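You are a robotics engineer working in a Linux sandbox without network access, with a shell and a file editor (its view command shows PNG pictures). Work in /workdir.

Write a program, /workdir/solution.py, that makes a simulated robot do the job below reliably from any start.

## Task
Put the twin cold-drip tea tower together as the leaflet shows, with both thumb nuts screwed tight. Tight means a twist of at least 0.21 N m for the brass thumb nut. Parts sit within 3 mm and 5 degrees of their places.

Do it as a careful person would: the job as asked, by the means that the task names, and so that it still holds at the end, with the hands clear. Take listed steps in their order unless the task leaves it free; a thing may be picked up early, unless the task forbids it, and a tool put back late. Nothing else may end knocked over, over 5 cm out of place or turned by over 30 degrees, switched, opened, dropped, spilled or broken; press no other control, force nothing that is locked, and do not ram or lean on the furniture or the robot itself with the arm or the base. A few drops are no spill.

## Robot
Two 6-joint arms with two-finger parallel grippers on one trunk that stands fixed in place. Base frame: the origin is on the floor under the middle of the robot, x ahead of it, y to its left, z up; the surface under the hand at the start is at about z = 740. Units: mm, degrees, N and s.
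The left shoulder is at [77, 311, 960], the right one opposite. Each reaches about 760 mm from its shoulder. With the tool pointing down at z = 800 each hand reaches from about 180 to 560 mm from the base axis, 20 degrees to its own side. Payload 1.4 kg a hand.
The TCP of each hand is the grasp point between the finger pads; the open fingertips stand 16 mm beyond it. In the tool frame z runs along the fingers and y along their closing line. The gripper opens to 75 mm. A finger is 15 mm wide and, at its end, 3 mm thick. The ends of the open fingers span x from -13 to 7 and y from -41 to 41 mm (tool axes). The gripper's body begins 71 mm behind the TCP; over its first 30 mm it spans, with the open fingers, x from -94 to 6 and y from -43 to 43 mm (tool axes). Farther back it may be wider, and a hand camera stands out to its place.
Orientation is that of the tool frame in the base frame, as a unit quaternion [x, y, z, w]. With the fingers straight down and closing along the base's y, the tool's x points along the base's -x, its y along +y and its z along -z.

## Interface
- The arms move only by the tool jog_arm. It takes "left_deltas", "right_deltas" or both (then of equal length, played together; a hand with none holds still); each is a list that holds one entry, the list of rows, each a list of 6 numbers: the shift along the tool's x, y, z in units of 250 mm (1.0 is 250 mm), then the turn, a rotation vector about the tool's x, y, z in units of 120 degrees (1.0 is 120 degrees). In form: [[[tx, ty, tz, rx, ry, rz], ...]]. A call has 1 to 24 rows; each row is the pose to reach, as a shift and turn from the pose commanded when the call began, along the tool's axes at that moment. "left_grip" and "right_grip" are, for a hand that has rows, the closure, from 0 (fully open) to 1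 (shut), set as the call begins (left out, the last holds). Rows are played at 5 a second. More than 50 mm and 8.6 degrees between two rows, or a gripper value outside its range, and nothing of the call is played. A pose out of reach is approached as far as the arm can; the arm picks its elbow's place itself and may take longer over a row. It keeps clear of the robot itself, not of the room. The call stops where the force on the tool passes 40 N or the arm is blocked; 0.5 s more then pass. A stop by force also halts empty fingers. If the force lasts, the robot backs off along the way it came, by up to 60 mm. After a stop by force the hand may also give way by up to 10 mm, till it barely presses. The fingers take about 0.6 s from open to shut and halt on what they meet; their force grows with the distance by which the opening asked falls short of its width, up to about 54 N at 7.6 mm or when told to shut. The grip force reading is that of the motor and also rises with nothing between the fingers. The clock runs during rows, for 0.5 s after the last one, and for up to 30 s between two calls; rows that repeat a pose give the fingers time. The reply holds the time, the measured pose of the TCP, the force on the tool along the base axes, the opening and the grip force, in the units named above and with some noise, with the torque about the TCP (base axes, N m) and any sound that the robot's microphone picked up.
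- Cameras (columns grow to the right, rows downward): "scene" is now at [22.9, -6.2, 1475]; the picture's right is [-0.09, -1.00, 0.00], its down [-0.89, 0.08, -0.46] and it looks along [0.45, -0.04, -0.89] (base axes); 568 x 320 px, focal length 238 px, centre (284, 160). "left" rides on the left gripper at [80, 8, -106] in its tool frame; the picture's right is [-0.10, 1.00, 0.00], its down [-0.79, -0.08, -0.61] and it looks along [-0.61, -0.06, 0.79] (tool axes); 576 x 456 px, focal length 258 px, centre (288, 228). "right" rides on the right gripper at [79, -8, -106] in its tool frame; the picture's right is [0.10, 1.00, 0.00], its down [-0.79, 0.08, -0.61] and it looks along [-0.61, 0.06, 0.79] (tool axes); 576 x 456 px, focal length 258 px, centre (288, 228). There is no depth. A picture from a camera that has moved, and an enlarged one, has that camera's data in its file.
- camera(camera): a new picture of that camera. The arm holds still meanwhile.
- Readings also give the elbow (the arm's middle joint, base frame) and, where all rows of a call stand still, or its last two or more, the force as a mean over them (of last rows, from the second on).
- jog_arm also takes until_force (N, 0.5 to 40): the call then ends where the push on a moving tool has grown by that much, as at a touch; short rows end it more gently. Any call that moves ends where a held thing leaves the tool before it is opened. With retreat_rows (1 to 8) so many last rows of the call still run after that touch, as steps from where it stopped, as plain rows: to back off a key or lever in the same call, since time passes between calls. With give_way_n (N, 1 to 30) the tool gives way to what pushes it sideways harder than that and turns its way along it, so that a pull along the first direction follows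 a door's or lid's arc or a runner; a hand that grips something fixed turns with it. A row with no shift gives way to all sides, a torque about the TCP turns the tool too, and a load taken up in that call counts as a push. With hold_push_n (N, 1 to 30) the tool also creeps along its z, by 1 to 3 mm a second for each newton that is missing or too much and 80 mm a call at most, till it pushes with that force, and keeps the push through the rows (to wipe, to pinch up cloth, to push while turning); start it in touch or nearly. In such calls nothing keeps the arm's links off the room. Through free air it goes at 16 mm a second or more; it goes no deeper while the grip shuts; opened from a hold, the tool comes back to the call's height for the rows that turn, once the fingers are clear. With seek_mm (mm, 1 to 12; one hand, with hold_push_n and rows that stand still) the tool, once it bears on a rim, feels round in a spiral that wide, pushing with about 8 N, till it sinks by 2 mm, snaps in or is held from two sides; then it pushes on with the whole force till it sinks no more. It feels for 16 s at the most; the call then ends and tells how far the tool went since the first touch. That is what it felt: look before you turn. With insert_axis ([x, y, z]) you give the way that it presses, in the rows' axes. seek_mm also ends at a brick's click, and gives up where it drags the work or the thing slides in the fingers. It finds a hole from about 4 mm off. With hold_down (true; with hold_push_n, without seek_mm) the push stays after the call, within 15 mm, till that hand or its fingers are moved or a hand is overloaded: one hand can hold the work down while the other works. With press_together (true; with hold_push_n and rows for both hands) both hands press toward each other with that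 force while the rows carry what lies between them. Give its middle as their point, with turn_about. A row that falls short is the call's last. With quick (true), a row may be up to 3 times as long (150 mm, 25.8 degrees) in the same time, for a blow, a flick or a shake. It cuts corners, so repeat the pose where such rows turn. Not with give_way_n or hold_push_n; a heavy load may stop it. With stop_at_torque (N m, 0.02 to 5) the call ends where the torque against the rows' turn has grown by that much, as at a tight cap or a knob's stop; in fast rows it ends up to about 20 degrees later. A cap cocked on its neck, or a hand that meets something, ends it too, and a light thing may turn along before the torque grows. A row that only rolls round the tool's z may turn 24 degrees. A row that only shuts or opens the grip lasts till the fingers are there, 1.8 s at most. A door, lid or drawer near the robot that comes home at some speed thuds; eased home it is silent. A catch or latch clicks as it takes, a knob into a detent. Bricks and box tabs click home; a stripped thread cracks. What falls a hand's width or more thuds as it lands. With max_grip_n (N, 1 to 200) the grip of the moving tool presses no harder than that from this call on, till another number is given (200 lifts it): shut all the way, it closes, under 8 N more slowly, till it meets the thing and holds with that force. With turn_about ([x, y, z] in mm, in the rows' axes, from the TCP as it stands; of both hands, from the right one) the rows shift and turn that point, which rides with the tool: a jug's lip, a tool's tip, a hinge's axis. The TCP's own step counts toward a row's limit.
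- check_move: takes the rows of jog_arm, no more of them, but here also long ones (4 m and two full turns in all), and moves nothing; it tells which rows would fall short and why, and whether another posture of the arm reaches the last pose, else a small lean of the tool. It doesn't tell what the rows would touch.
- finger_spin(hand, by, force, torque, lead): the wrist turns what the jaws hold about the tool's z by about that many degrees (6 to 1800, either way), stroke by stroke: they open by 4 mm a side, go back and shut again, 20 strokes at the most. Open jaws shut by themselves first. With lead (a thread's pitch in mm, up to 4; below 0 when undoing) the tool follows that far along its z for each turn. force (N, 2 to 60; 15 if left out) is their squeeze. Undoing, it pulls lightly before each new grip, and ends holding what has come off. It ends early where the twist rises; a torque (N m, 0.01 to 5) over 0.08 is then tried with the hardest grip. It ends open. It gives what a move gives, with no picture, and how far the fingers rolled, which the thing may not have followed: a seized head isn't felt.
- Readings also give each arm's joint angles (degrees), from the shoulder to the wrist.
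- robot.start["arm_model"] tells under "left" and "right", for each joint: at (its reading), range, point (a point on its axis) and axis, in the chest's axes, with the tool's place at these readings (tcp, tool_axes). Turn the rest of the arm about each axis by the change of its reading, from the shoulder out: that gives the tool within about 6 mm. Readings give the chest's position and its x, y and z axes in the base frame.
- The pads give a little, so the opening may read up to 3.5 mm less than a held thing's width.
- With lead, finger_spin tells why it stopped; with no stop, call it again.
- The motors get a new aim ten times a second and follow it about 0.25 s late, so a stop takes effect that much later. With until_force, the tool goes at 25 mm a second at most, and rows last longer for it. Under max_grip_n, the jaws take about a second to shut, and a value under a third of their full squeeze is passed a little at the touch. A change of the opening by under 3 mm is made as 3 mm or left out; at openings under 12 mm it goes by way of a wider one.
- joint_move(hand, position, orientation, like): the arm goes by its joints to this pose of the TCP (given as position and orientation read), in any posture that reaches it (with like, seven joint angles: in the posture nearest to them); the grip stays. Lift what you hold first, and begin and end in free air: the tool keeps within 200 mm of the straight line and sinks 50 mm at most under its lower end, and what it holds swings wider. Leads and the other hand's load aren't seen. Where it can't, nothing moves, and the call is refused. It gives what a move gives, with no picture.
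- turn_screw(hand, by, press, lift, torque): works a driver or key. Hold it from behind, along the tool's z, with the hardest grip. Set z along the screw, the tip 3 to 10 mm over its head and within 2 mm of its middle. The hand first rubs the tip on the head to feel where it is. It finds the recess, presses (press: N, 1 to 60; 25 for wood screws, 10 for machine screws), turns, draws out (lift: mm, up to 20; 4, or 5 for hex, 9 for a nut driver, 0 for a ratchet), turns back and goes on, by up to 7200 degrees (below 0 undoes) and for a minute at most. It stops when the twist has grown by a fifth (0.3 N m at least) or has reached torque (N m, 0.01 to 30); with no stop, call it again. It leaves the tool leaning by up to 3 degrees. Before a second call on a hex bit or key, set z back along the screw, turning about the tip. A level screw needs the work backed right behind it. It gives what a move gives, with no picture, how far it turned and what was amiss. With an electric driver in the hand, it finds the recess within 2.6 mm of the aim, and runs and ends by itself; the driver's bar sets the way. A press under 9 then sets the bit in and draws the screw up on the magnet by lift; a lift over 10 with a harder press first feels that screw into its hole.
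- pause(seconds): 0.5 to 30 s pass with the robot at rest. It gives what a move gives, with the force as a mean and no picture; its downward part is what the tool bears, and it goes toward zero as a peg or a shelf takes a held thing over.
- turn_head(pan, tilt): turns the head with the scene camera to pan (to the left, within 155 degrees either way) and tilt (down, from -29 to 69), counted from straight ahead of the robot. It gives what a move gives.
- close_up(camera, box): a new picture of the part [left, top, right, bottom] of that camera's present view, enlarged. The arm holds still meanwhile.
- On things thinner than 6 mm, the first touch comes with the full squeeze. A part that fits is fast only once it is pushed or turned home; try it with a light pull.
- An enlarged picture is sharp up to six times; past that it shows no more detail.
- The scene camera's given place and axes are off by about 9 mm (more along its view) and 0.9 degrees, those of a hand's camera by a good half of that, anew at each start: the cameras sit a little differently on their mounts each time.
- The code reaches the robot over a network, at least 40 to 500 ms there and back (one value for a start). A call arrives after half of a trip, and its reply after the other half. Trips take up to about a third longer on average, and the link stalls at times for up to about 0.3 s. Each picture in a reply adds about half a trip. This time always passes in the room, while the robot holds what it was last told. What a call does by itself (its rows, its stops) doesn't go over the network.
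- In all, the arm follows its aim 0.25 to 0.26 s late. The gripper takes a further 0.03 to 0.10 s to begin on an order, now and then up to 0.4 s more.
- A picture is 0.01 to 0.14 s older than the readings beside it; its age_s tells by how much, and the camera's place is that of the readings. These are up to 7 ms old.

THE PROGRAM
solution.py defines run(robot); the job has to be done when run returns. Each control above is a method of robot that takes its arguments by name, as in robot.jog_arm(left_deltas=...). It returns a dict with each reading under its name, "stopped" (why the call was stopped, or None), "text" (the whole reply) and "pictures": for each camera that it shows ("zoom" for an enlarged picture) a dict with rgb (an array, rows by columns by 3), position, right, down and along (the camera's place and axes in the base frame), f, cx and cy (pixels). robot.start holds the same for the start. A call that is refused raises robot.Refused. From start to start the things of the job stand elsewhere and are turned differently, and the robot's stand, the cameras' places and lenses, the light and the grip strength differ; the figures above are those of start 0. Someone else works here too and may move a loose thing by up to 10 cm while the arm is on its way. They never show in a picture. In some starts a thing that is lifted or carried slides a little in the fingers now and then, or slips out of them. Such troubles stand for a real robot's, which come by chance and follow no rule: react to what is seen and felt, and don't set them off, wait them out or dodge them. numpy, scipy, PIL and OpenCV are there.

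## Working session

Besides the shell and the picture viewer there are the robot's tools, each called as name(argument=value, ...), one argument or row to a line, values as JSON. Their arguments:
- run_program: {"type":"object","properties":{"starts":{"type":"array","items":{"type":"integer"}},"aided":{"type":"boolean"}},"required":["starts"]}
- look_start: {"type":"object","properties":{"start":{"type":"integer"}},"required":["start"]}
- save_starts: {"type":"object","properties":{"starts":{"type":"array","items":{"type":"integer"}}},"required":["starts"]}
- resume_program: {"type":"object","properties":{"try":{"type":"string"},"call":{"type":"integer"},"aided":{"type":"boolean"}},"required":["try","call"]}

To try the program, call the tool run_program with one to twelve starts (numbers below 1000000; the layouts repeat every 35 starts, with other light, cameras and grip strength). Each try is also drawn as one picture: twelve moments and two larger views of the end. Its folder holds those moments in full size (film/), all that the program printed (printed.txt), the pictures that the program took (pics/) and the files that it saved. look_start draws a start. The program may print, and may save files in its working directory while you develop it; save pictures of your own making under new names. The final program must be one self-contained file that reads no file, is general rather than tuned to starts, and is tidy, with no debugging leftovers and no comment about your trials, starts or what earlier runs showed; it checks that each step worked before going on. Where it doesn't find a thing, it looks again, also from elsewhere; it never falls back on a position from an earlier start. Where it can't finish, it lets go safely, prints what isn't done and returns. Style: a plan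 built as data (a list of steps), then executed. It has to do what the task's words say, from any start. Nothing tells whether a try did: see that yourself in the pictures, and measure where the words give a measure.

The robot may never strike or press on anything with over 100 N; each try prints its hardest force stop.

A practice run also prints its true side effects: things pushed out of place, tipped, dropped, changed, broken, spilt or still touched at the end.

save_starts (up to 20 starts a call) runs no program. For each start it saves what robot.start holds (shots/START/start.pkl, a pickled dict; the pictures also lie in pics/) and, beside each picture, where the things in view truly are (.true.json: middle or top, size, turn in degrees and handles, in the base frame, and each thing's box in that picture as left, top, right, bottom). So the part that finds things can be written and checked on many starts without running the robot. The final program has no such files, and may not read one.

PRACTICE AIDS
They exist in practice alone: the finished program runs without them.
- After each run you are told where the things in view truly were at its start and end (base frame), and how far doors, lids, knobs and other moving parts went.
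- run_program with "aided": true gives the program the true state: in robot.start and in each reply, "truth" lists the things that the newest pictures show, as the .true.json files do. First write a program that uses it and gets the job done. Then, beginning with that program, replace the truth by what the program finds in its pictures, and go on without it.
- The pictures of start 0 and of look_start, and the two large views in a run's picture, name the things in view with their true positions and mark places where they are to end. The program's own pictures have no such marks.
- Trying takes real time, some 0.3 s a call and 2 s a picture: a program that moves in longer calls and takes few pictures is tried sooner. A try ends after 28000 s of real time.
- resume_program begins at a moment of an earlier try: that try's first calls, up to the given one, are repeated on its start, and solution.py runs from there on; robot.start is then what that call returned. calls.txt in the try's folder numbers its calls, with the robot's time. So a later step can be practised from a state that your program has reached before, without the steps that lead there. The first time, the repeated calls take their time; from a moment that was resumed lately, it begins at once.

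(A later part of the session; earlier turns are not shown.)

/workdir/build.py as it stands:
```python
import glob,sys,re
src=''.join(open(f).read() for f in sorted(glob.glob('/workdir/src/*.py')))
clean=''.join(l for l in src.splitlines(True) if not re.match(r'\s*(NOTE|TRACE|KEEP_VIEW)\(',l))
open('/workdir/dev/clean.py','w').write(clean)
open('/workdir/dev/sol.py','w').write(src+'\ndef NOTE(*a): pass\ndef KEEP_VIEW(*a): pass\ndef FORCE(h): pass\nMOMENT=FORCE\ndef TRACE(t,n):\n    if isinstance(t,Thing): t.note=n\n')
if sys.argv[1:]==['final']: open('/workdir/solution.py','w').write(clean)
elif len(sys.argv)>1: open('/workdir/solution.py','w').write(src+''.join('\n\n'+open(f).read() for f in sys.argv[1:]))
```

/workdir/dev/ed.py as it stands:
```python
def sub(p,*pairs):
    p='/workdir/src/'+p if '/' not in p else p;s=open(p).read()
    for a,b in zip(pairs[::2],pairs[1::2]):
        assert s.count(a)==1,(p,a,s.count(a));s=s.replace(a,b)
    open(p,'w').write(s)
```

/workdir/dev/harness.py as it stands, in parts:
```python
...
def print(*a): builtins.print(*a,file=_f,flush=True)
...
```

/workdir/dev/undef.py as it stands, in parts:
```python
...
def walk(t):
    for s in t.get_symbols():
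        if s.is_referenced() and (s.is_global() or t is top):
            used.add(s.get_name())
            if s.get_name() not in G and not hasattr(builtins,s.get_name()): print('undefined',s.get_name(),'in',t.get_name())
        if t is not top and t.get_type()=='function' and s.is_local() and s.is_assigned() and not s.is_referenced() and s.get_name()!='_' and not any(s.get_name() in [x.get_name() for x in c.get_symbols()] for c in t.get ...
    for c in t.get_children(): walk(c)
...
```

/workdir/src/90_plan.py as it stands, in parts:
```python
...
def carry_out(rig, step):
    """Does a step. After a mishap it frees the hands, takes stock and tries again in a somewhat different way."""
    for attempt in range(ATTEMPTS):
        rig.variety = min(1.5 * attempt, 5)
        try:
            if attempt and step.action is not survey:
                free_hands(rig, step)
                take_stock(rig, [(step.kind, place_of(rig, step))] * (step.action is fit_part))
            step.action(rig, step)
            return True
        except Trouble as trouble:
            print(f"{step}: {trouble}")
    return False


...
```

```bash
cd /workdir; grep -v "locate\| head \|flipped" runs/044_start452/out.txt | cut -c1-150 | tail -32; python3 build.py; python3 - <<'E'
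import ast,re
s=open('/workdir/dev/clean.py').read()
t=ast.parse(s)
# names defined but never used
defs=[n.name for n in ast.walk(t) if isinstance(n,(ast.FunctionDef,ast.ClassDef))]
for d in set(defs):
    if len(re.findall(r'\b'+d+r'\b',s))<2 and not d.startswith('__'): print('unused def',d)
for n in t.body:
    if isinstance(n,ast.Assign):
        for x in ast.walk(n.targets[0]):
            if isinstance(x,ast.Name) and len(re.findall(r'\b'+x.id+r'\b',s))<2: print('unused const',x.id)
for f in ast.walk(t):
    if isinstance(f,ast.FunctionDef):
        st={x.id for x in ast.walk(f) if isinstance(x,ast.Name) and isinstance(x.ctx,ast.Store)}|{a.arg for a in f.args.args}
        ld={x.id for x in ast.walk(f) if isinstance(x,ast.Name) and isinstance(x.ctx,ast.Load)}
        u=st-ld-{'_','self'}
        if u: print(f.name,u)
attrs={x.attr for x in ast.walk(t) if isinstance(x,ast.Attribute) and isinstance(x.ctx,ast.Store)}
lds={x.attr for x in ast.walk(t) if isinstance(x,ast.Attribute) and isinstance(x.ctx,ast.Load)}
print('attrs',attrs-lds)
print(len(s.splitlines()), max(map(len,s.splitlines())))
E
head -40 dev/clean.py; grep -n "#" dev/clean.py | grep -v "# ----" | cut -c1-170; grep -n "print\|open(" dev/clean.py
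```

```text
  #287 at grasp [-2.19 1.56 -0.3 -0.03 -0.22 0.21]
  #288 shut [-1.99 1.76 -0.04 -0.08 -0.12 0.1] 55.10
  #290 tower 2 0.86 436 [0.23 -0.27 0 0 0 0.05]
  #294 sight sh:0.96/203 TW:0.86/240 | sh:0.97/98 TW:0.87/156
  #294 grip change [-2.48 -1.22 1.38 0.33 -0.3 0.22]
  #302 sight sh:0.97/202 TW:0.88/233 | sh:0.98/95 TW:0.94/166
  #302 grip change [0.75 0.17 -0.62 -0.08 -0.08 -0.02]
  #302 hover 2.82 10.69 [2.32 -1.12 152.44 0.01 0.13 0.25]
  #310 sight sh:0.96/201 TW:0.87/237 | sh:0.98/95 TW:0.93/165
  #310 grip change [0.68 0.13 0.14 0.03 -0.04 -0.04]
  #310 hover 1.32 9.28 [0.15 -0.81 151.21 -0.16 0.03 0.26]
  #317 sight sh:0.97/202 TW:0.87/235 | sh:0.98/96 TW:0.96/163
  #317 grip change [-0.63 -0.09 -0.12 -0.08 0.04 0.01]
  #317 hover 1.09 9.97 [-0.19 -0.48 151.88 -0.06 0.05 0.31]
  #318 lower 135.00 139.50 height 133.66 [-0.07 -0.1 133.65 -0.02 0.01 0.37] [3.5 -1.5 0.1]
  #320 sight sh:0.95/202 TW:0.85/278 | sh:0.98/98 TW:0.97/124
  #320 grip change [-0.15 -0.21 0.18 0.01 0.08 -0.02]
  #320 entered? [1.11 133.78] 142.00
  #320 home? 1.11 133.78
  #321 lower 118.78 127.78 height 119.32 [-2.24 2.35 119.27 -0.02 -0.03 0.02] [2.8 -0.8 -0.2]
  #322 lower 68.78 77.78 height 75.04 [-2.25 1.5 74.73 -0.56 0.16 0.02] [-0.4 1.2 -0.6]
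  #323 lower 18.78 27.78 height 25.86 [-1.99 1.26 25.54 -0.57 0.16 0.02] [0.1 0.4 0.2]
  #324 lower 0 3.50 height 7.08 [-2.09 1.42 6.98 -0.32 0.05 -0.02] [-0.7 0.6 1.1]
  #326 lower 0 3.50 height 0.72 [-1.67 1.48 0.19 -0.15 -0.27 -0] [0.3 -0.2 -0.2]
  #328 sight sh:0.93/189 TW:0.86/462 | sh:0.94/98 TW:0.87/242
  #328 grip change [0.07 0.18 -0.18 -0.07 -0.3 -0.06]
  #328 home? 0.90 0.97
  #333 seated TW:0.96/134 sh:0.94/257 | TW:0.86/486 sh:0.95/227
  #333 seated 0.76 0.38 [-0.09 0.46 0.38 -0.05 0 0.15]
CK done 6 [#333 t652 real177 cpu17 246MB]
FINISHED
END [#336 t660 real183 cpu17 246MB]
attrs set()
2514 151
"""Builds the twin cold-drip tea tower.

The program calibrates its cameras and arms against the things on the table, then works through
PLAN. Every part is found by fitting its outline to pictures, fetched along collision-checked
paths, seated while the cameras watch it, and checked before the next step begins.
Lengths are in mm; poses are 4 x 4 matrices in the base frame.
"""
import contextlib
import copy
import functools
import itertools
from typing import Callable, NamedTuple

import cv2
import numpy as np
from scipy.sparse.csgraph import dijkstra
from scipy.spatial import ConvexHull
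from scipy.spatial.transform import Rotation

# ---------------------------------------------------------------------------- poses

DEG = np.pi / 180
UP = np.array([0.0, 0.0, 1.0])
TABLE = 740.0


def pose(turn=np.eye(3), at=(0, 0, 0)):
    matrix = np.zeros(np.broadcast_shapes(np.shape(turn)[:-2], np.shape(at)[:-1]) + (4, 4))
    matrix[..., :3, :3], matrix[..., :3, 3], matrix[..., 3, 3] = turn, at, 1
    return matrix


def shift(x, y, z):
    return pose(at=(x, y, z))


def rotation(vector):
    return cv2.Rodrigues(np.asarray(vector, float))[0]


307:# The things that are not round, and the headings in degrees at which they are looked for.
337:GRAZING = 6.0         # mm; an edge that this much shift of the eye would hide cannot be told from the one before it
1127:# Logarithms of red and of blue over green, against the table's, and how far each may stray.
1140:CLEAR = 1.18          # the least merit, from outline and colour, with which a thing counts as found
1615:    height: float     # of the grasp point on the part
1616:    width: float      # of the part there
1617:    depth: float      # how far beyond the TCP the grasp point lies on the fingers
1622:    holds: tuple      # best first
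1623:    lift: float       # how far the part is raised straight up from where it rests
1624:    play: float       # how far off its lower end may be as it enters
1625:    hover: float = 5  # how far over the mouth it is lined up
1643:STROKE_STEP = 7.2     # degrees between the tool poses of a stroke around a nut
1651:    source: np.ndarray    # the part's pose where it is taken
1652:    pick: np.ndarray      # the tool's pose on the part there, in the part's frame
1653:    back: np.ndarray      # the direction from which the hand comes
1654:    target: np.ndarray    # the part's pose where it is left
1655:    place: np.ndarray     # the tool's pose on the part there
2071:    radii: tuple      # at which the spiral begins and ends
2073:    depth: float      # how far below where the part hangs the spiral is aimed
2078:# Where a part is tried, in mm from its seat toward the hand and across; the soft arm lets it slide away from the hand as it bears.
2316:TIGHT = 0.3           # N m; the 0.21 that is asked for, and a margin for the arm's reckoning
2386:    x: float = 0.0        # where the part sits along the base
2387:    z: float = 0.0        # the height of its lower end over the table when the step is done
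2388:    entry: float = 0.0    # the height at which its lower end first meets the tower
2389:    host: str = "base"    # the kind of part that takes it
2500:            print(f"{step}: {trouble}")
2513:        print(f"The hands could not be cleared: {trouble}")
2514:    print("Not done: " + "; ".join(map(str, undone)) if undone else "The tower is built and both nuts are tight.")
```

```bash
cd /workdir; grep -v "locate\| head \|flipped" runs/044_start452/out.txt | cut -c1-150 | head -28; sed -n '/^def gather/,/^def take_stock/p' src/65_calibration.py | head -5; sed -n 75,101p dev/harness.py
```

```text
STEP 6 fit part: shelf at 0 mm along, 122 mm up
  #237 grasp left 15.55 7.32 [294.17 257 751.77] [14 56 6] 36.00 [3.53 -0 18.85] [595 450 740]
  #244 confirm sh:0.91/166 | sh:0.96/123
  #244 confirmed [0.1 0.02 -0.06 1.06 0.01 -0.01]
  #248 at grasp [-0.27 -0.04 0.48 0.08 0.18 -0.05]
  #249 shut [0.68 0.49 -0.02 -0.17 -0.08 -0.28] 55.10
   STOP 250 jog_arm stopped in row 7 (left hand): the held thing left the tool; the commanded pose is now the measured one
   TEXT 250 ['stopped in row 7 (left hand): the held thing left the tool; the commanded pose is now the measured one']
fit part: shelf at 0 mm along, 122 mm up: stopped in row 7 (left hand): the held thing left the tool; the commanded pose is now the measured one
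  #260 tower 2 0.84 489 [0.09 -0.4 0 0 0 -0.02]
  #260 found shelf [290.54 257.22 756.72] 0.45 [0.92 0.95 182] 1.87
  #260 grasp left 16.75 6.24 [384.18 250.32 750.19] [14 56 6] 20.00 [2.05 -0 19.64] [520 475 740]
  #264 confirm sh:0.92/175 | sh:0.95/160
  #264 confirmed [-0.44 0.21 1.64 -0.3 0.21 -0.14]
  #268 at grasp [1.39 -0 -0.53 0.23 -0.03 -0.2]
  #269 shut [1.43 0.35 0.02 0.09 0.14 -0.17] 55.10
  #278 put down [0.49 -0.27 0.1 -0.04 -0.12 -0.24]
  #281 grasp left -4.16 5.60 [520.49 474.73 740] [14 56 6] 56.00 [-125.97 0 17.36] [466.29 -85.13 862]
  #284 confirm sh:0.97/172 | sh:0.96/262
  #284 confirmed [0.07 0.05 -0.24 -0.09 0 -0.3]
  #287 at grasp [-2.19 1.56 -0.3 -0.03 -0.22 0.21]
  #288 shut [-1.99 1.76 -0.04 -0.08 -0.12 0.1] 55.10
  #290 tower 2 0.86 436 [0.23 -0.27 0 0 0 0.05]
  #294 sight sh:0.96/203 TW:0.86/240 | sh:0.97/98 TW:0.87/156
  #294 grip change [-2.48 -1.22 1.38 0.33 -0.3 0.22]
  #302 sight sh:0.97/202 TW:0.88/233 | sh:0.98/95 TW:0.94/166
  #302 grip change [0.75 0.17 -0.62 -0.08 -0.08 -0.02]
  #302 hover 2.82 10.69 [2.32 -1.12 152.44 0.01 0.13 0.25]
def gather(rig, view, region=FIELD, hints=()):
    """Adds those of the lacking things that a view shows: on the table, in the caddy or at a hinted pose."""
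    region = np.clip(region, rig.map.extent[:, :1], rig.map.extent[:, 1:])
    for kind in STOCK:
        caddy = caddy_of(rig)
    pickle.dump([packed(fit.rig,v,fit.pose(fit.camera(v)),[(t.kind,fit.pose(fit.place(t,v)) if t in fit.anchors else t.T,t in fit.anchors) for t in fit.rig.things]) for v in views],open('v/%04d_%s.pkl'%(SPY[0].n,name),'wb'))
    viz.sheet([viz.overlay(fit,[s for s in fit.tried if s.view is v],1) for v in views[(name=='calibration'):]],'v/%04d_%s.jpg'%(SPY[0].n,name),1800)
_spot=Fit.spot
def spot(self,view,thing,**k):
    s=_spot(self,view,thing,**k);s.kind=thing.kind;self.__dict__.setdefault('tried',[]).append(s);return s
Fit.spot=spot
_st=Fit.spot_tower
def spot_tower(self,view,*a,**k):
    s=_st(self,view,*a,**k);s.kind='TW';self.__dict__.setdefault('tried',[]).append(s);return s
Fit.spot_tower=spot_tower
_gather=gather
def gather(rig,view,*a,**k):
    _gather(rig,view,*a,**k);KEEP_VIEW(rig,view,'search' if view.hand else 'map')
def run(robot):
    rig,extra=begin(robot);spy=rig.robot
    try:
        for k in range(extra.get('step',0),LAST):
            print('STEP',k,PLAN[k])
            if not carry_out(rig,PLAN[k]):
                print('GAVE UP');free_hands(rig,PLAN[k]);break
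            checkpoint(rig,'done %d'%k,step=k+1)
        else: print('FINISHED')
        for h in rig.hands: rig.travel(h,PARKED)
        KEEP_VIEW(rig,rig.look(None,tower_corners(rig),10),'end')
    except Exception: print(traceback.format_exc())
    finally: spy.save();print('END',spy.stamp())
LAST=len(PLAN);BUDGET=6500
```

```bash
cd /workdir; python3 - <<'E'
import sys
sys.path[:0]=['dev']
from ed import sub
sub('90_plan.py',"""        except Trouble as trouble:
            print(f"{step}: {trouble}")""","""        except (Trouble, ValueError) as trouble:
            print(f"{step}: {trouble}")""")
E
cp -r src old/src_m; python3 build.py final; cp solution.py old/final_m.py; python3 -c "
import runpy;g=runpy.run_path('/workdir/solution.py');print(len(g['PLAN']),[str(s) for s in g['PLAN'][:3]])"; grep -n "NOTE\|TRACE\|KEEP_VIEW\|FORCE(\|MOMENT(" solution.py; df -h /workdir | tail -1
```

```text
24 ['survey: table', 'bring forward: table', 'fit part: spacer at -112 mm along, 22 mm up']
/dev/vda        252G   21G   61G  26% /
```

run_program(
  starts=[456,457,458,459,460,461,462,463,464,465,466,467],
)

```text
start 456: the program ran to its end; ended at 2214 s after 1142 calls; force stops 0; side effects: none; picture: runs/045_start456/film.png
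truly, at the start (base frame, mm): slate tower base middle [470.0, 56.0, 872.0], turned -106.0 degrees; walnut shelf middle [298.0, 341.0, 758.0], turned -87.0 degrees; walnut shelf middle [369.0, 356.0, 758.0], turned -87.0 degrees; bamboo spacer middle [536.0, 460.0, 798.0], turned -112.0 degrees; bamboo spacer middle [491.0, 349.0, 798.0], turned -112.0 degrees; glass flask middle [607.0, -72.0, 779.0], turned -83.0 degrees; amber leaf chamber middle [589.0, -450.0, 776.0], turned 89.0 degrees; steel filter middle [381.0, -135.0, 774.0], turned -77.0 degrees; blue water tank middle [607.0, 54.0, 786.0], turned -88.0 degrees; bamboo spacer middle [513.0, 404.0, 798.0], turned -112.0 degrees; bamboo spacer middle [468.0, 293.0, 798.0], turned -112.0 degrees; glass flask middle [700.0, -192.0, 779.0], turned 152.0 degrees; amber leaf chamber middle [628.0, -328.0, 776.0], turned 79.0 degrees; steel filter middle [368.0, -253.0, 774.0], turned -60.0 degrees; blue water tank middle [318.0, 56.0, 786.0], turned -103.0 degrees; walnut lid middle [293.0, -234.0, 749.0], turned -83.0 degrees
truly, at the end (base frame, mm): slate tower base middle [470.0, 57.0, 872.0], turned -106.0 degrees; walnut shelf middle [471.0, 57.0, 980.0], turned 74.0 degrees; walnut shelf middle [470.0, 57.0, 868.0], turned -106.0 degrees; bamboo spacer middle [440.0, -51.0, 924.0], turned -166.0 degrees; bamboo spacer middle [441.0, -51.0, 812.0], turned -180.0 degrees; glass flask middle [482.0, 100.0, 796.0], turned -69.0 degrees; amber leaf chamber middle [458.0, 13.0, 890.0], turned 102.0 degrees; steel filter middle [482.0, 99.0, 913.0], turned -63.0 degrees; blue water tank middle [458.0, 14.0, 1012.0], turned -135.0 degrees; walnut lid middle [459.0, 13.0, 1060.0], turned 169.0 degrees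; drip needle middle [480.0, 100.0, 1040.0], turned -90.0 degrees; bamboo spacer middle [500.0, 164.0, 924.0], turned -150.0 degrees; bamboo spacer middle [500.0, 165.0, 812.0], turned -134.0 degrees; glass flask middle [457.0, 13.0, 796.0], turned -90.0 degrees; amber leaf chamber middle [482.0, 100.0, 890.0], turned 169.0 degrees; steel filter middle [458.0, 13.0, 913.0], turned -1.0 degrees
fit part: shelf at 0 mm along, 122 mm up: the tank is not where it was
The tower is built and both nuts are tight.

start 457: the program ran to its end; ended at 2187 s after 1115 calls; force stops 0; side effects: none; picture: runs/045_start457/film.png
truly, at the start (base frame, mm): slate tower base middle [368.0, -30.0, 872.0], turned 55.0 degrees; walnut shelf middle [192.0, 308.0, 758.0], turned -91.0 degrees; walnut shelf middle [282.0, 306.0, 758.0], turned -91.0 degrees; bamboo spacer middle [401.0, 388.0, 798.0], turned -80.0 degrees; bamboo spacer middle [421.0, 270.0, 798.0], turned -80.0 degrees; glass flask middle [279.0, -241.0, 779.0], turned -101.0 degrees; amber leaf chamber middle [535.0, -348.0, 776.0], turned 141.0 degrees; steel filter middle [202.0, -215.0, 774.0], turned -171.0 degrees; blue water tank middle [410.0, -227.0, 792.0], turned -90.0 degrees; walnut lid middle [192.0, -341.0, 749.0], turned 24.0 degrees; drip needle middle [481.0, 280.0, 790.0], turned -80.0 degrees; bamboo spacer middle [411.0, 329.0, 798.0], turned -80.0 degrees; bamboo spacer middle [432.0, 211.0, 798.0], turned -80.0 degrees; glass flask middle [303.0, -343.0, 779.0], turned 149.0 degrees; amber leaf chamber middle [418.0, -591.0, 776.0], turned -43.0 degrees; steel filter middle [306.0, -470.0, 774.0], turned 9.0 degrees
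truly, at the end (base frame, mm): slate tower base middle [367.0, -30.0, 872.0], turned 55.0 degrees; walnut shelf middle [368.0, -30.0, 980.0], turned -125.0 degrees; walnut shelf middle [367.0, -30.0, 868.0], turned -125.0 degrees; bamboo spacer middle [302.0, -120.0, 924.0], turned -171.0 degrees; bamboo spacer middle [432.0, 62.0, 812.0], turned -125.0 degrees; glass flask middle [342.0, -68.0, 796.0], turned -77.0 degrees; amber leaf chamber middle [393.0, 6.0, 890.0], turned -133.0 degrees; steel filter middle [342.0, -66.0, 913.0], turned 4.0 degrees; blue water tank middle [341.0, -67.0, 1012.0], turned -95.0 degrees; walnut lid middle [341.0, -66.0, 1060.0], turned -51.0 degrees; drip needle middle [394.0, 7.0, 1040.0], turned -155.0 degrees; bamboo spacer middle [432.0, 62.0, 924.0], turned -140.0 degrees; bamboo spacer middle [302.0, -121.0, 812.0], turned -156.0 degrees; glass flask middle [393.0, 7.0, 796.0], turned -157.0 degrees; amber leaf chamber middle [341.0, -67.0, 890.0], turned -33.0 degrees; steel filter middle [393.0, 6.0, 913.0], turned 140.0 degrees
fit part: chamber at -45 mm along, 114 mm up: the chamber is not seated
fit part: shelf at 0 mm along, 234 mm up: stopped in row 6 (right hand): the held thing left the tool; the commanded pose is now the measured one
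fit part: lid at -45 mm along, 311 mm up: the lid is not seated
The tower is built and both nuts are tight.

start 458: the program ran to its end; ended at 2358 s after 1050 calls; force stops 0; side effects: none; picture: runs/045_start458/film.png
truly, at the start (base frame, mm): slate tower base middle [247.0, -32.0, 872.0], turned -78.0 degrees; walnut shelf middle [223.0, 289.0, 758.0], turned -79.0 degrees; walnut shelf middle [311.0, 306.0, 758.0], turned -79.0 degrees; bamboo spacer middle [424.0, 252.0, 798.0], turned -84.0 degrees; bamboo spacer middle [436.0, 133.0, 798.0], turned -84.0 degrees; glass flask middle [295.0, -236.0, 779.0], turned 100.0 degrees; amber leaf chamber middle [398.0, -605.0, 763.0], turned 0.0 degrees; steel filter middle [191.0, -216.0, 774.0], turned -122.0 degrees; blue water tank middle [481.0, -61.0, 786.0], turned -66.0 degrees; walnut lid middle [181.0, -424.0, 749.0], turned 169.0 degrees; drip needle middle [495.0, 139.0, 790.0], turned -84.0 degrees; bamboo spacer middle [430.0, 193.0, 798.0], turned -84.0 degrees; bamboo spacer middle [442.0, 73.0, 798.0], turned -84.0 degrees; glass flask middle [594.0, -482.0, 779.0], turned -105.0 degrees; amber leaf chamber middle [499.0, -400.0, 776.0], turned -95.0 degrees; steel filter middle [282.0, -472.0, 774.0], turned -101.0 degrees
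truly, at the end (base frame, mm): slate tower base middle [249.0, -31.0, 872.0], turned -77.0 degrees; walnut shelf middle [249.0, -31.0, 980.0], turned -77.0 degrees; walnut shelf middle [248.0, -31.0, 868.0], turned 103.0 degrees; bamboo spacer middle [273.0, -140.0, 812.0], turned -166.0 degrees; bamboo spacer middle [224.0, 78.0, 924.0], turned -122.0 degrees; glass flask middle [259.0, -75.0, 796.0], turned 116.0 degrees; amber leaf chamber middle [238.0, 12.0, 890.0], turned -62.0 degrees; steel filter middle [238.0, 12.0, 913.0], turned 84.0 degrees; blue water tank middle [259.0, -75.0, 1012.0], turned -80.0 degrees; walnut lid middle [239.0, 12.0, 1060.0], turned 164.0 degrees; drip needle middle [239.0, 11.0, 1040.0], turned -152.0 degrees; bamboo spacer middle [224.0, 79.0, 812.0], turned -152.0 degrees; bamboo spacer middle [273.0, -140.0, 924.0], turned -62.0 degrees; glass flask middle [239.0, 11.0, 796.0], turned 27.0 degrees; amber leaf chamber middle [258.0, -75.0, 890.0], turned -80.0 degrees; steel filter middle [258.0, -75.0, 913.0], turned 45.0 degrees
fit part: lid at 45 mm along, 311 mm up: stopped in row 7 (right hand): the held thing left the tool; the commanded pose is now the measured one
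The tower is built and both nuts are tight.

start 459: the program ran to its end; ended at 2877 s after 1361 calls; force stops 0; side effects: none; picture: runs/045_start459/film.png
truly, at the start (base frame, mm): slate tower base middle [460.0, 27.0, 872.0], turned 75.0 degrees; walnut shelf middle [200.0, 314.0, 758.0], turned -84.0 degrees; walnut shelf middle [337.0, 415.0, 752.0], turned 85.0 degrees; bamboo spacer middle [438.0, 415.0, 798.0], turned -84.0 degrees; bamboo spacer middle [451.0, 296.0, 798.0], turned -84.0 degrees; glass flask middle [302.0, 83.0, 779.0], turned -74.0 degrees; amber leaf chamber middle [213.0, -219.0, 776.0], turned -74.0 degrees; steel filter middle [230.0, -323.0, 774.0], turned -66.0 degrees; blue water tank middle [323.0, -350.0, 786.0], turned -118.0 degrees; drip needle middle [511.0, 302.0, 790.0], turned -84.0 degrees; bamboo spacer middle [444.0, 355.0, 798.0], turned -84.0 degrees; bamboo spacer middle [458.0, 236.0, 798.0], turned -84.0 degrees; glass flask middle [207.0, -46.0, 779.0], turned 163.0 degrees; amber leaf chamber middle [606.0, -370.0, 776.0], turned 124.0 degrees; steel filter middle [328.0, -180.0, 774.0], turned -148.0 degrees; blue water tank middle [314.0, -45.0, 786.0], turned -35.0 degrees
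truly, at the end (base frame, mm): slate tower base middle [460.0, 27.0, 872.0], turned 75.0 degrees; walnut shelf middle [460.0, 27.0, 980.0], turned -105.0 degrees; walnut shelf middle [460.0, 28.0, 868.0], turned 75.0 degrees; bamboo spacer middle [431.0, -81.0, 924.0], turned -165.0 degrees; bamboo spacer middle [488.0, 135.0, 812.0], turned -119.0 degrees; glass flask middle [470.0, 71.0, 796.0], turned 17.0 degrees; amber leaf chamber middle [448.0, -17.0, 890.0], turned 104.0 degrees; steel filter middle [448.0, -18.0, 913.0], turned -7.0 degrees; blue water tank middle [448.0, -16.0, 1012.0], turned -26.0 degrees; walnut lid middle [472.0, 69.0, 1060.0], turned -50.0 degrees; drip needle middle [473.0, 69.0, 1040.0], turned -76.0 degrees; bamboo spacer middle [489.0, 135.0, 924.0], turned -135.0 degrees; bamboo spacer middle [430.0, -81.0, 812.0], turned -135.0 degrees; glass flask middle [448.0, -16.0, 796.0], turned -135.0 degrees; amber leaf chamber middle [472.0, 71.0, 890.0], turned -149.0 degrees; steel filter middle [471.0, 71.0, 913.0], turned -104.0 degrees
fit part: flask at -45 mm along, 17 mm up: the flask does not enter
fit part: flask at 45 mm along, 17 mm up: the flask is not where it was
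fit part: chamber at 45 mm along, 114 mm up: the chamber has moved
The tower is built and both nuts are tight.

start 460: the program ran to its end; ended at 1876 s after 954 calls; force stops 0; side effects: none; picture: runs/045_start460/film.png
truly, at the start (base frame, mm): slate tower base middle [390.0, 27.0, 872.0], turned -88.0 degrees; walnut shelf middle [290.0, 317.0, 758.0], turned -78.0 degrees; walnut shelf middle [378.0, 335.0, 758.0], turned -78.0 degrees; bamboo spacer middle [496.0, 324.0, 798.0], turned -88.0 degrees; bamboo spacer middle [500.0, 204.0, 798.0], turned -88.0 degrees; glass flask middle [266.0, -221.0, 779.0], turned 156.0 degrees; amber leaf chamber middle [363.0, -407.0, 763.0], turned 75.0 degrees; steel filter middle [353.0, -177.0, 774.0], turned 174.0 degrees; blue water tank middle [589.0, -166.0, 768.0], turned 94.0 degrees; walnut lid middle [334.0, -458.0, 749.0], turned -92.0 degrees; drip needle middle [560.0, 206.0, 790.0], turned -88.0 degrees; bamboo spacer middle [498.0, 264.0, 798.0], turned -88.0 degrees; bamboo spacer middle [502.0, 144.0, 798.0], turned -88.0 degrees; glass flask middle [546.0, -5.0, 779.0], turned -157.0 degrees; amber leaf chamber middle [362.0, -246.0, 776.0], turned 4.0 degrees; steel filter middle [281.0, -44.0, 774.0], turned -102.0 degrees
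truly, at the end (base frame, mm): slate tower base middle [390.0, 27.0, 872.0], turned -88.0 degrees; walnut shelf middle [390.0, 28.0, 980.0], turned -88.0 degrees; walnut shelf middle [390.0, 27.0, 868.0], turned -88.0 degrees; bamboo spacer middle [394.0, -84.0, 924.0], turned -148.0 degrees; bamboo spacer middle [385.0, 139.0, 812.0], turned -103.0 degrees; glass flask middle [392.0, -17.0, 796.0], turned 173.0 degrees; amber leaf chamber middle [387.0, 73.0, 890.0], turned -59.0 degrees; steel filter middle [387.0, 73.0, 913.0], turned 162.0 degrees; blue water tank middle [387.0, 73.0, 1012.0], turned 101.0 degrees; walnut lid middle [390.0, -18.0, 1060.0], turned 16.0 degrees; drip needle middle [390.0, -18.0, 1040.0], turned -88.0 degrees; bamboo spacer middle [394.0, -84.0, 812.0], turned -132.0 degrees; bamboo spacer middle [386.0, 139.0, 924.0], turned -72.0 degrees; glass flask middle [389.0, 72.0, 796.0], turned -94.0 degrees; amber leaf chamber middle [391.0, -17.0, 890.0], turned 21.0 degrees; steel filter middle [392.0, -18.0, 913.0], turned -71.0 degrees
The tower is built and both nuts are tight.

start 461: the program ran to its end; ended at 1270 s after 710 calls; force stops 0; side effects: none; picture: runs/045_start461/film.png
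truly, at the start (base frame, mm): slate tower base middle [441.0, -34.0, 872.0], turned -132.0 degrees; walnut shelf middle [229.0, 278.0, 758.0], turned -98.0 degrees; walnut shelf middle [360.0, 355.0, 758.0], turned 92.0 degrees; bamboo spacer middle [449.0, 384.0, 798.0], turned -74.0 degrees; bamboo spacer middle [482.0, 268.0, 798.0], turned -74.0 degrees; glass flask middle [386.0, -300.0, 779.0], turned -7.0 degrees; amber leaf chamber middle [552.0, -518.0, 776.0], turned -19.0 degrees; steel filter middle [224.0, -192.0, 774.0], turned 104.0 degrees; blue water tank middle [393.0, -419.0, 786.0], turned -104.0 degrees; walnut lid middle [261.0, -388.0, 749.0], turned 24.0 degrees; drip needle middle [539.0, 284.0, 790.0], turned -74.0 degrees; bamboo spacer middle [465.0, 326.0, 798.0], turned -74.0 degrees; bamboo spacer middle [498.0, 210.0, 798.0], turned -74.0 degrees; glass flask middle [269.0, -261.0, 779.0], turned 177.0 degrees; amber leaf chamber middle [456.0, -579.0, 776.0], turned -76.0 degrees; steel filter middle [258.0, -113.0, 774.0], turned 43.0 degrees
truly, at the end (base frame, mm): slate tower base middle [441.0, -34.0, 872.0], turned -132.0 degrees; walnut shelf middle [229.0, 278.0, 758.0], turned -98.0 degrees; walnut shelf middle [441.0, -34.0, 868.0], turned 47.0 degrees; bamboo spacer middle [366.0, -117.0, 924.0], turned -161.0 degrees; bamboo spacer middle [516.0, 48.0, 812.0], turned -117.0 degrees; glass flask middle [470.0, -1.0, 796.0], turned -38.0 degrees; amber leaf chamber middle [471.0, -1.0, 890.0], turned 73.0 degrees; steel filter middle [411.0, -67.0, 913.0], turned 152.0 degrees; blue water tank middle [393.0, -419.0, 786.0], turned -104.0 degrees; walnut lid middle [261.0, -388.0, 749.0], turned 24.0 degrees; bamboo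 spacer middle [516.0, 49.0, 924.0], turned -132.0 degrees; bamboo spacer middle [365.0, -117.0, 812.0], turned -133.0 degrees; glass flask middle [409.0, -67.0, 796.0], turned -106.0 degrees; amber leaf chamber middle [410.0, -67.0, 890.0], turned 46.0 degrees; steel filter middle [470.0, 0.0, 913.0], turned 87.0 degrees; blue water tank middle [358.0, -550.0, 786.0], turned 90.0 degrees
fit part: shelf at 0 mm along, 234 mm up: the right arm fell short
fit part: shelf at 0 mm along, 234 mm up: the right arm fell short
fit part: shelf at 0 mm along, 234 mm up: the right arm fell short
fit part: shelf at 0 mm along, 234 mm up: the right arm fell short
fit part: shelf at 0 mm along, 234 mm up: the right arm fell short
fit part: shelf at 0 mm along, 234 mm up: the right arm fell short
fit part: shelf at 0 mm along, 234 mm up: the right arm fell short
fit part: shelf at 0 mm along, 234 mm up: the left arm fell short
fit part: shelf at 0 mm along, 234 mm up: the right arm fell short
fit part: shelf at 0 mm along, 234 mm up: the right arm fell short
fit part: shelf at 0 mm along, 234 mm up: the right arm fell short
fit part: shelf at 0 mm along, 234 mm up: the left arm fell short
fit part: shelf at 0 mm along, 234 mm up: the right arm fell short
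fit part: shelf at 0 mm along, 234 mm up: the right arm fell short
fit part: shelf at 0 mm along, 234 mm up: the right arm fell short
fit part: shelf at 0 mm along, 234 mm up: the right arm fell short
Not done: fit part: shelf at 0 mm along, 234 mm up; fit part: nut at -112 mm along, 254 mm up; fit part: nut at 112 mm along, 254 mm up; screw tight: nut at -112 mm along, 246 mm up; screw tight: nut at 112 mm along, 246 mm up; fit part: tank at -45 mm along, 226 mm up; fit part: tank at 45 mm along, 226 mm up; fit part: lid at -45 mm along, 311 mm up; fit part: lid at 45 mm along, 311 mm up; fit part: needle at -45 mm along, 253 mm up; fit part: needle at 45 mm along, 253 mm up

start 462: the program ran to its end; ended at 1841 s after 934 calls; force stops 0; side effects: none; picture: runs/045_start462/film.png
truly, at the start (base frame, mm): slate tower base middle [409.0, 149.0, 872.0], turned -178.0 degrees; walnut shelf middle [223.0, 417.0, 758.0], turned -95.0 degrees; walnut shelf middle [313.0, 410.0, 758.0], turned -95.0 degrees; bamboo spacer middle [423.0, 478.0, 798.0], turned -93.0 degrees; bamboo spacer middle [416.0, 358.0, 798.0], turned -93.0 degrees; glass flask middle [260.0, -343.0, 779.0], turned 92.0 degrees; amber leaf chamber middle [556.0, -347.0, 776.0], turned 45.0 degrees; steel filter middle [534.0, 7.0, 774.0], turned -118.0 degrees; blue water tank middle [450.0, 19.0, 786.0], turned 155.0 degrees; walnut lid middle [219.0, 40.0, 749.0], turned -2.0 degrees; drip needle middle [476.0, 354.0, 790.0], turned -93.0 degrees; bamboo spacer middle [420.0, 418.0, 798.0], turned -93.0 degrees; bamboo spacer middle [413.0, 298.0, 798.0], turned -93.0 degrees; glass flask middle [356.0, -141.0, 779.0], turned -79.0 degrees; amber leaf chamber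 middle [609.0, -94.0, 776.0], turned 69.0 degrees; steel filter middle [252.0, -255.0, 774.0], turned 16.0 degrees
truly, at the end (base frame, mm): slate tower base middle [409.0, 149.0, 872.0], turned -178.0 degrees; walnut shelf middle [410.0, 150.0, 980.0], turned -178.0 degrees; walnut shelf middle [408.0, 149.0, 868.0], turned -178.0 degrees; bamboo spacer middle [297.0, 145.0, 924.0], turned -133.0 degrees; bamboo spacer middle [520.0, 153.0, 812.0], turned -117.0 degrees; glass flask middle [365.0, 147.0, 796.0], turned 79.0 degrees; amber leaf chamber middle [363.0, 147.0, 890.0], turned 167.0 degrees; steel filter middle [364.0, 148.0, 913.0], turned -101.0 degrees; blue water tank middle [454.0, 150.0, 1012.0], turned 141.0 degrees; walnut lid middle [364.0, 147.0, 1060.0], turned -91.0 degrees; drip needle middle [455.0, 149.0, 1040.0], turned -88.0 degrees; bamboo spacer middle [521.0, 153.0, 924.0], turned -118.0 degrees; bamboo spacer middle [297.0, 145.0, 812.0], turned -133.0 degrees; glass flask middle [453.0, 151.0, 796.0], turned -31.0 degrees; amber leaf chamber middle [453.0, 151.0, 890.0], turned 117.0 degrees; blue water tank middle [364.0, 148.0, 1012.0], turned 43.0 degrees
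The tower is built and both nuts are tight.

start 463: the program ran to its end; ended at 1937 s after 954 calls; force stops 0; side effects: none; picture: runs/045_start463/film.png
truly, at the start (base frame, mm): slate tower base middle [400.0, -40.0, 872.0], turned -90.0 degrees; walnut shelf middle [242.0, 221.0, 758.0], turned -95.0 degrees; walnut shelf middle [360.0, 305.0, 758.0], turned 89.0 degrees; bamboo spacer middle [459.0, 357.0, 798.0], turned -80.0 degrees; bamboo spacer middle [480.0, 239.0, 798.0], turned -80.0 degrees; glass flask middle [527.0, -22.0, 779.0], turned 133.0 degrees; amber leaf chamber middle [685.0, -245.0, 776.0], turned -99.0 degrees; steel filter middle [519.0, -150.0, 774.0], turned 152.0 degrees; blue water tank middle [286.0, 8.0, 786.0], turned 2.0 degrees; walnut lid middle [343.0, -233.0, 749.0], turned -164.0 degrees; bamboo spacer middle [469.0, 298.0, 798.0], turned -80.0 degrees; bamboo spacer middle [491.0, 180.0, 798.0], turned -80.0 degrees; glass flask middle [271.0, -513.0, 779.0], turned 28.0 degrees; amber leaf chamber middle [282.0, -387.0, 776.0], turned 172.0 degrees; steel filter middle [243.0, -76.0, 774.0], turned 19.0 degrees; blue water tank middle [629.0, -423.0, 786.0], turned -173.0 degrees
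truly, at the end (base frame, mm): slate tower base middle [400.0, -40.0, 872.0], turned -90.0 degrees; walnut shelf middle [400.0, -40.0, 868.0], turned -90.0 degrees; walnut shelf middle [400.0, -40.0, 980.0], turned -90.0 degrees; bamboo spacer middle [399.0, -152.0, 924.0], turned -164.0 degrees; bamboo spacer middle [400.0, 72.0, 812.0], turned -120.0 degrees; glass flask middle [399.0, 4.0, 796.0], turned -167.0 degrees; amber leaf chamber middle [400.0, 5.0, 890.0], turned -54.0 degrees; steel filter middle [400.0, 5.0, 913.0], turned 153.0 degrees; blue water tank middle [400.0, -85.0, 1012.0], turned -28.0 degrees; walnut lid middle [401.0, 4.0, 1060.0], turned 180.0 degrees; drip needle middle [401.0, -86.0, 1040.0], turned -149.0 degrees; bamboo spacer middle [401.0, 72.0, 924.0], turned -135.0 degrees; bamboo spacer middle [399.0, -152.0, 812.0], turned -135.0 degrees; glass flask middle [400.0, -87.0, 796.0], turned 103.0 degrees; amber leaf chamber middle [399.0, -85.0, 890.0], turned -172.0 degrees; steel filter middle [400.0, -85.0, 913.0], turned -42.0 degrees
fit part: lid at -45 mm along, 311 mm up: the lid is not seated
The tower is built and both nuts are tight.

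start 464: the program ran to its end; ended at 2626 s after 1322 calls; force stops 0; side effects: none; picture: runs/045_start464/film.png
truly, at the start (base frame, mm): slate tower base middle [481.0, 57.0, 872.0], turned 73.0 degrees; walnut shelf middle [286.0, 401.0, 758.0], turned -90.0 degrees; walnut shelf middle [376.0, 402.0, 758.0], turned -90.0 degrees; bamboo spacer middle [536.0, 493.0, 798.0], turned -113.0 degrees; bamboo spacer middle [488.0, 383.0, 798.0], turned -113.0 degrees; glass flask middle [435.0, -237.0, 779.0], turned 94.0 degrees; amber leaf chamber middle [390.0, -466.0, 776.0], turned 163.0 degrees; steel filter middle [330.0, -260.0, 774.0], turned -6.0 degrees; blue water tank middle [434.0, -141.0, 786.0], turned 105.0 degrees; walnut lid middle [306.0, -356.0, 749.0], turned -71.0 degrees; drip needle middle [544.0, 359.0, 790.0], turned -113.0 degrees; bamboo spacer middle [512.0, 438.0, 798.0], turned -113.0 degrees; bamboo spacer middle [465.0, 328.0, 798.0], turned -113.0 degrees; glass flask middle [474.0, -475.0, 779.0], turned -86.0 degrees; amber leaf chamber middle [602.0, -218.0, 776.0], turned -56.0 degrees; steel filter middle [290.0, -19.0, 774.0], turned 12.0 degrees
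truly, at the end (base frame, mm): slate tower base middle [480.0, 57.0, 872.0], turned 73.0 degrees; walnut shelf middle [480.0, 58.0, 868.0], turned -107.0 degrees; walnut shelf middle [481.0, 58.0, 980.0], turned -107.0 degrees; bamboo spacer middle [448.0, -50.0, 924.0], turned -136.0 degrees; bamboo spacer middle [448.0, -50.0, 812.0], turned -166.0 degrees; glass flask middle [469.0, 14.0, 796.0], turned -152.0 degrees; amber leaf chamber middle [467.0, 14.0, 890.0], turned -124.0 degrees; steel filter middle [467.0, 14.0, 913.0], turned 23.0 degrees; blue water tank middle [493.0, 101.0, 1012.0], turned 88.0 degrees; walnut lid middle [467.0, 15.0, 1060.0], turned 32.0 degrees; drip needle middle [468.0, 16.0, 1040.0], turned 180.0 degrees; bamboo spacer middle [512.0, 164.0, 924.0], turned -136.0 degrees; bamboo spacer middle [512.0, 165.0, 812.0], turned -136.0 degrees; glass flask middle [493.0, 100.0, 796.0], turned -39.0 degrees; amber leaf chamber middle [492.0, 101.0, 890.0], turned -13.0 degrees; steel filter middle [491.0, 101.0, 913.0], turned 71.0 degrees
fit part: flask at 45 mm along, 17 mm up: the flask does not enter
fit part: flask at 45 mm along, 17 mm up: the flask does not enter
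The tower is built and both nuts are tight.

start 465: the program crashed; ended at 1665 s after 810 calls; force stops 0; side effects: drip lid1 is still touched; picture: runs/045_start465/film.png
truly, at the start (base frame, mm): slate tower base middle [351.0, -92.0, 872.0], turned -103.0 degrees; walnut shelf middle [277.0, 255.0, 758.0], turned -90.0 degrees; walnut shelf middle [367.0, 256.0, 758.0], turned -90.0 degrees; bamboo spacer middle [459.0, 290.0, 798.0], turned -84.0 degrees; bamboo spacer middle [471.0, 171.0, 798.0], turned -84.0 degrees; glass flask middle [532.0, -39.0, 779.0], turned 96.0 degrees; amber leaf chamber middle [608.0, -430.0, 776.0], turned 96.0 degrees; steel filter middle [333.0, -313.0, 774.0], turned 95.0 degrees; walnut lid middle [266.0, -433.0, 749.0], turned -140.0 degrees; drip needle middle [531.0, 177.0, 790.0], turned -84.0 degrees; bamboo spacer middle [465.0, 231.0, 798.0], turned -84.0 degrees; bamboo spacer middle [477.0, 111.0, 798.0], turned -84.0 degrees; glass flask middle [390.0, -575.0, 779.0], turned 171.0 degrees; amber leaf chamber middle [544.0, -583.0, 763.0], turned 3.0 degrees; steel filter middle [482.0, -144.0, 774.0], turned 171.0 degrees; blue water tank middle [426.0, -348.0, 786.0], turned 31.0 degrees
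truly, at the end (base frame, mm): slate tower base middle [351.0, -92.0, 872.0], turned -103.0 degrees; walnut shelf middle [352.0, -92.0, 868.0], turned -103.0 degrees; walnut shelf middle [351.0, -91.0, 980.0], turned -103.0 degrees; bamboo spacer middle [326.0, -200.0, 924.0], turned -177.0 degrees; bamboo spacer middle [326.0, -200.0, 812.0], turned -147.0 degrees; glass flask middle [361.0, -49.0, 796.0], turned 112.0 degrees; amber leaf chamber middle [361.0, -48.0, 890.0], turned -173.0 degrees; blue water tank middle [341.0, -135.0, 1012.0], turned -67.0 degrees; walnut lid middle [266.0, -433.0, 749.0], turned -140.0 degrees; drip needle middle [531.0, 177.0, 790.0], turned -84.0 degrees; bamboo spacer middle [376.0, 18.0, 812.0], turned -132.0 degrees; bamboo spacer middle [375.0, 18.0, 924.0], turned -118.0 degrees; glass flask middle [342.0, -135.0, 796.0], turned -68.0 degrees; amber leaf chamber middle [342.0, -135.0, 890.0], turned 165.0 degrees; steel filter middle [361.0, -48.0, 913.0], turned 173.0 degrees; blue water tank middle [362.0, -46.0, 1012.0], turned 92.0 degrees
fit part: lid at -45 mm along, 311 mm up: something is in the right hand's way
Traceback (most recent call last):
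  File "solution.py", line 2506, in run
    undone = list(itertools.dropwhile(functools.partial(carry_out, rig), PLAN))
  File "solution.py", line 2495, in carry_out
    free_hands(rig, step)
    ~~~~~~~~~~^^^^^^^^^^^
  File "solution.py", line 2486, in free_hands
    set_aside(rig, hand)
    ~~~~~~~~~^^^^^^^^^^^
  File "solution.py", line 2056, in set_aside
    places = (free_places(rig, part, lying)[:600:3, None] @ (sides[::12] if part.kind == "shelf" else sides)).reshape(-1, 4, 4)
              ~~~~~~~~~~~^^^^^^^^^^^^^^^^^^
  File "solution.py", line 1766, in free_places
    poses = [T for T in resting_poses(part.kind, lying)[::5 if part.kind == "shelf" or lying else 1] if (abs(T[2, 2]) < 0.3) == lying]
                        ~~~~~~~~~~~~~^^^^^^^^^^^^^^^^^^
  File "solution.py", line 1218, in resting_poses
    turns = [spin(2, a * DEG) @ spin(1, tilt * DEG) for tilt in TOPPLES[kind] for a in range(0, 360, 12 if tilt < 180 else 360)]
                                                                ~~~~~~~^^^^^^
KeyError: 'lid'

start 466: the program ran to its end; ended at 2255 s after 1098 calls; force stops 0; side effects: none; picture: runs/045_start466/film.png
truly, at the start (base frame, mm): slate tower base middle [472.0, -17.0, 872.0], turned 93.0 degrees; walnut shelf middle [336.0, 320.0, 758.0], turned -94.0 degrees; walnut shelf middle [425.0, 314.0, 758.0], turned -94.0 degrees; bamboo spacer middle [510.0, 358.0, 798.0], turned -92.0 degrees; bamboo spacer middle [505.0, 238.0, 798.0], turned -92.0 degrees; glass flask middle [595.0, -150.0, 779.0], turned 27.0 degrees; amber leaf chamber middle [451.0, -410.0, 776.0], turned 167.0 degrees; steel filter middle [359.0, -369.0, 774.0], turned -171.0 degrees; blue water tank middle [617.0, 42.0, 786.0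], turned -75.0 degrees; walnut lid middle [337.0, -469.0, 749.0], turned -88.0 degrees; drip needle middle [565.0, 236.0, 790.0], turned -92.0 degrees; bamboo spacer middle [503.0, 178.0, 798.0], turned -92.0 degrees; glass flask middle [469.0, -304.0, 779.0], turned 23.0 degrees; amber leaf chamber middle [653.0, -497.0, 776.0], turned -156.0 degrees; steel filter middle [310.0, -233.0, 774.0], turned -118.0 degrees; blue water tank middle [744.0, -342.0, 786.0], turned 68.0 degrees
truly, at the end (base frame, mm): slate tower base middle [472.0, -17.0, 872.0], turned 93.0 degrees; walnut shelf middle [472.0, -17.0, 868.0], turned -87.0 degrees; walnut shelf middle [472.0, -17.0, 980.0], turned 92.0 degrees; bamboo spacer middle [467.0, 95.0, 924.0], turned -147.0 degrees; bamboo spacer middle [467.0, 95.0, 812.0], turned -117.0 degrees; glass flask middle [469.0, 28.0, 796.0], turned 46.0 degrees; amber leaf chamber middle [473.0, -62.0, 890.0], turned -131.0 degrees; steel filter middle [469.0, 28.0, 913.0], turned -79.0 degrees; blue water tank middle [473.0, -61.0, 1012.0], turned -86.0 degrees; walnut lid middle [470.0, 27.0, 1060.0], turned 35.0 degrees; drip needle middle [472.0, -61.0, 1040.0], turned -87.0 degrees; bamboo spacer middle [477.0, -129.0, 924.0], turned -162.0 degrees; bamboo spacer middle [477.0, -128.0, 812.0], turned -132.0 degrees; glass flask middle [472.0, -61.0, 796.0], turned 11.0 degrees; amber leaf chamber middle [469.0, 28.0, 890.0], turned -93.0 degrees; steel filter middle [473.0, -62.0, 913.0], turned -72.0 degrees
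fit part: lid at -45 mm along, 311 mm up: the lid is not where it was
fit part: lid at -45 mm along, 311 mm up: the lid is not seated
The tower is built and both nuts are tight.

start 467: the program ran to its end; ended at 2177 s after 1097 calls; force stops 0; side effects: none; picture: runs/045_start467/film.png
truly, at the start (base frame, mm): slate tower base middle [375.0, -119.0, 872.0], turned -87.0 degrees; walnut shelf middle [258.0, 186.0, 758.0], turned -95.0 degrees; walnut shelf middle [347.0, 178.0, 758.0], turned -95.0 degrees; bamboo spacer middle [439.0, 267.0, 798.0], turned -78.0 degrees; bamboo spacer middle [464.0, 150.0, 798.0], turned -78.0 degrees; glass flask middle [236.0, -308.0, 779.0], turned -133.0 degrees; amber leaf chamber middle [590.0, -570.0, 776.0], turned 156.0 degrees; steel filter middle [241.0, -186.0, 774.0], turned 136.0 degrees; blue water tank middle [511.0, -177.0, 786.0], turned 127.0 degrees; walnut lid middle [314.0, -634.0, 749.0], turned -15.0 degrees; drip needle middle [523.0, 163.0, 790.0], turned -78.0 degrees; bamboo spacer middle [452.0, 209.0, 798.0], turned -78.0 degrees; bamboo spacer middle [477.0, 91.0, 798.0], turned -78.0 degrees; glass flask middle [276.0, -535.0, 779.0], turned -153.0 degrees; amber leaf chamber middle [395.0, -621.0, 776.0], turned 161.0 degrees; steel filter middle [240.0, -403.0, 774.0], turned 162.0 degrees
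truly, at the end (base frame, mm): slate tower base middle [375.0, -119.0, 872.0], turned -87.0 degrees; walnut shelf middle [375.0, -119.0, 980.0], turned -87.0 degrees; walnut shelf middle [375.0, -119.0, 868.0], turned -87.0 degrees; bamboo spacer middle [369.0, -7.0, 924.0], turned -146.0 degrees; bamboo spacer middle [381.0, -230.0, 812.0], turned -72.0 degrees; glass flask middle [374.0, -73.0, 796.0], turned -145.0 degrees; amber leaf chamber middle [372.0, -73.0, 890.0], turned -99.0 degrees; steel filter middle [373.0, -72.0, 913.0], turned 95.0 degrees; blue water tank middle [376.0, -164.0, 1012.0], turned 40.0 degrees; walnut lid middle [377.0, -163.0, 1060.0], turned 107.0 degrees; drip needle middle [378.0, -162.0, 1040.0], turned -87.0 degrees; bamboo spacer middle [381.0, -230.0, 924.0], turned -102.0 degrees; bamboo spacer middle [370.0, -7.0, 812.0], turned -101.0 degrees; glass flask middle [377.0, -163.0, 796.0], turned -150.0 degrees; amber leaf chamber middle [377.0, -163.0, 890.0], turned -180.0 degrees; steel filter middle [377.0, -163.0, 913.0], turned -104.0 degrees
fit part: tank at -45 mm along, 226 mm up: stopped in row 5 (right hand): the held thing left the tool; the commanded pose is now the measured one
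fit part: needle at 45 mm along, 253 mm up: the needle is not seated
fit part: needle at 45 mm along, 253 mm up: the needle is not seated
fit part: needle at 45 mm along, 253 mm up: the needle is not seated
The tower is built and both nuts are tight.
```

```bash
cd /workdir; wc -l runs/045_start461/calls.txt; grep -n -i "reach\|stop\|refus\|short" runs/045_start461/calls.txt | cut -c1-330 | head -20; sed -n '630,680p' runs/045_start461/calls.txt | cut -c1-200; ls runs/045_start461 runs/045_start461/film; ls runs/045_start461/pics | tail -4
```

```text
709 runs/045_start461/calls.txt
630 1124.0 s close_up
631 1124.2 s close_up
632 1124.5 s close_up
633 1124.8 s close_up
634 1131.8 s jog_arm
635 1134.6 s jog_arm
636 1134.8 s close_up
637 1135.2 s close_up
638 1136.6 s jog_arm
639 1137.7 s joint_move
640 1143.1 s jog_arm
641 1148.2 s jog_arm
642 1148.4 s close_up
643 1148.7 s close_up
644 1148.9 s close_up
645 1149.2 s close_up
646 1149.4 s close_up
647 1149.6 s close_up
648 1156.5 s jog_arm
649 1156.6 s close_up
650 1156.9 s close_up
651 1158.6 s jog_arm
652 1159.5 s jog_arm
653 1165.0 s jog_arm
654 1165.2 s close_up
655 1165.4 s close_up
656 1165.7 s close_up
657 1165.9 s close_up
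658 1166.2 s close_up
659 1166.4 s close_up
660 1174.8 s jog_arm
661 1177.9 s jog_arm
662 1178.0 s close_up
663 1178.3 s close_up
664 1180.0 s jog_arm
665 1180.9 s joint_move
666 1186.4 s jog_arm
667 1191.1 s jog_arm
668 1191.2 s close_up
669 1191.5 s close_up
670 1191.8 s close_up
671 1192.0 s close_up
672 1192.3 s close_up
673 1192.5 s close_up
674 1200.8 s jog_arm
675 1205.6 s jog_arm
676 1205.8 s close_up
677 1206.0 s close_up
678 1207.6 s jog_arm
679 1208.6 s joint_move
680 1214.1 s jog_arm
runs/045_start461:
calls.txt
film
film.png
pics
printed.txt
solution.py

runs/045_start461/film:
00_0s.png
01_33s.png
02_80s.png
03_151s.png
04_216s.png
05_304s.png
06_419s.png
07_576s.png
08_751s.png
09_934s.png
10_1097s.png
11_1270s.png
762_zoom.json
762_zoom.png
763_zoom.json
763_zoom.png
```

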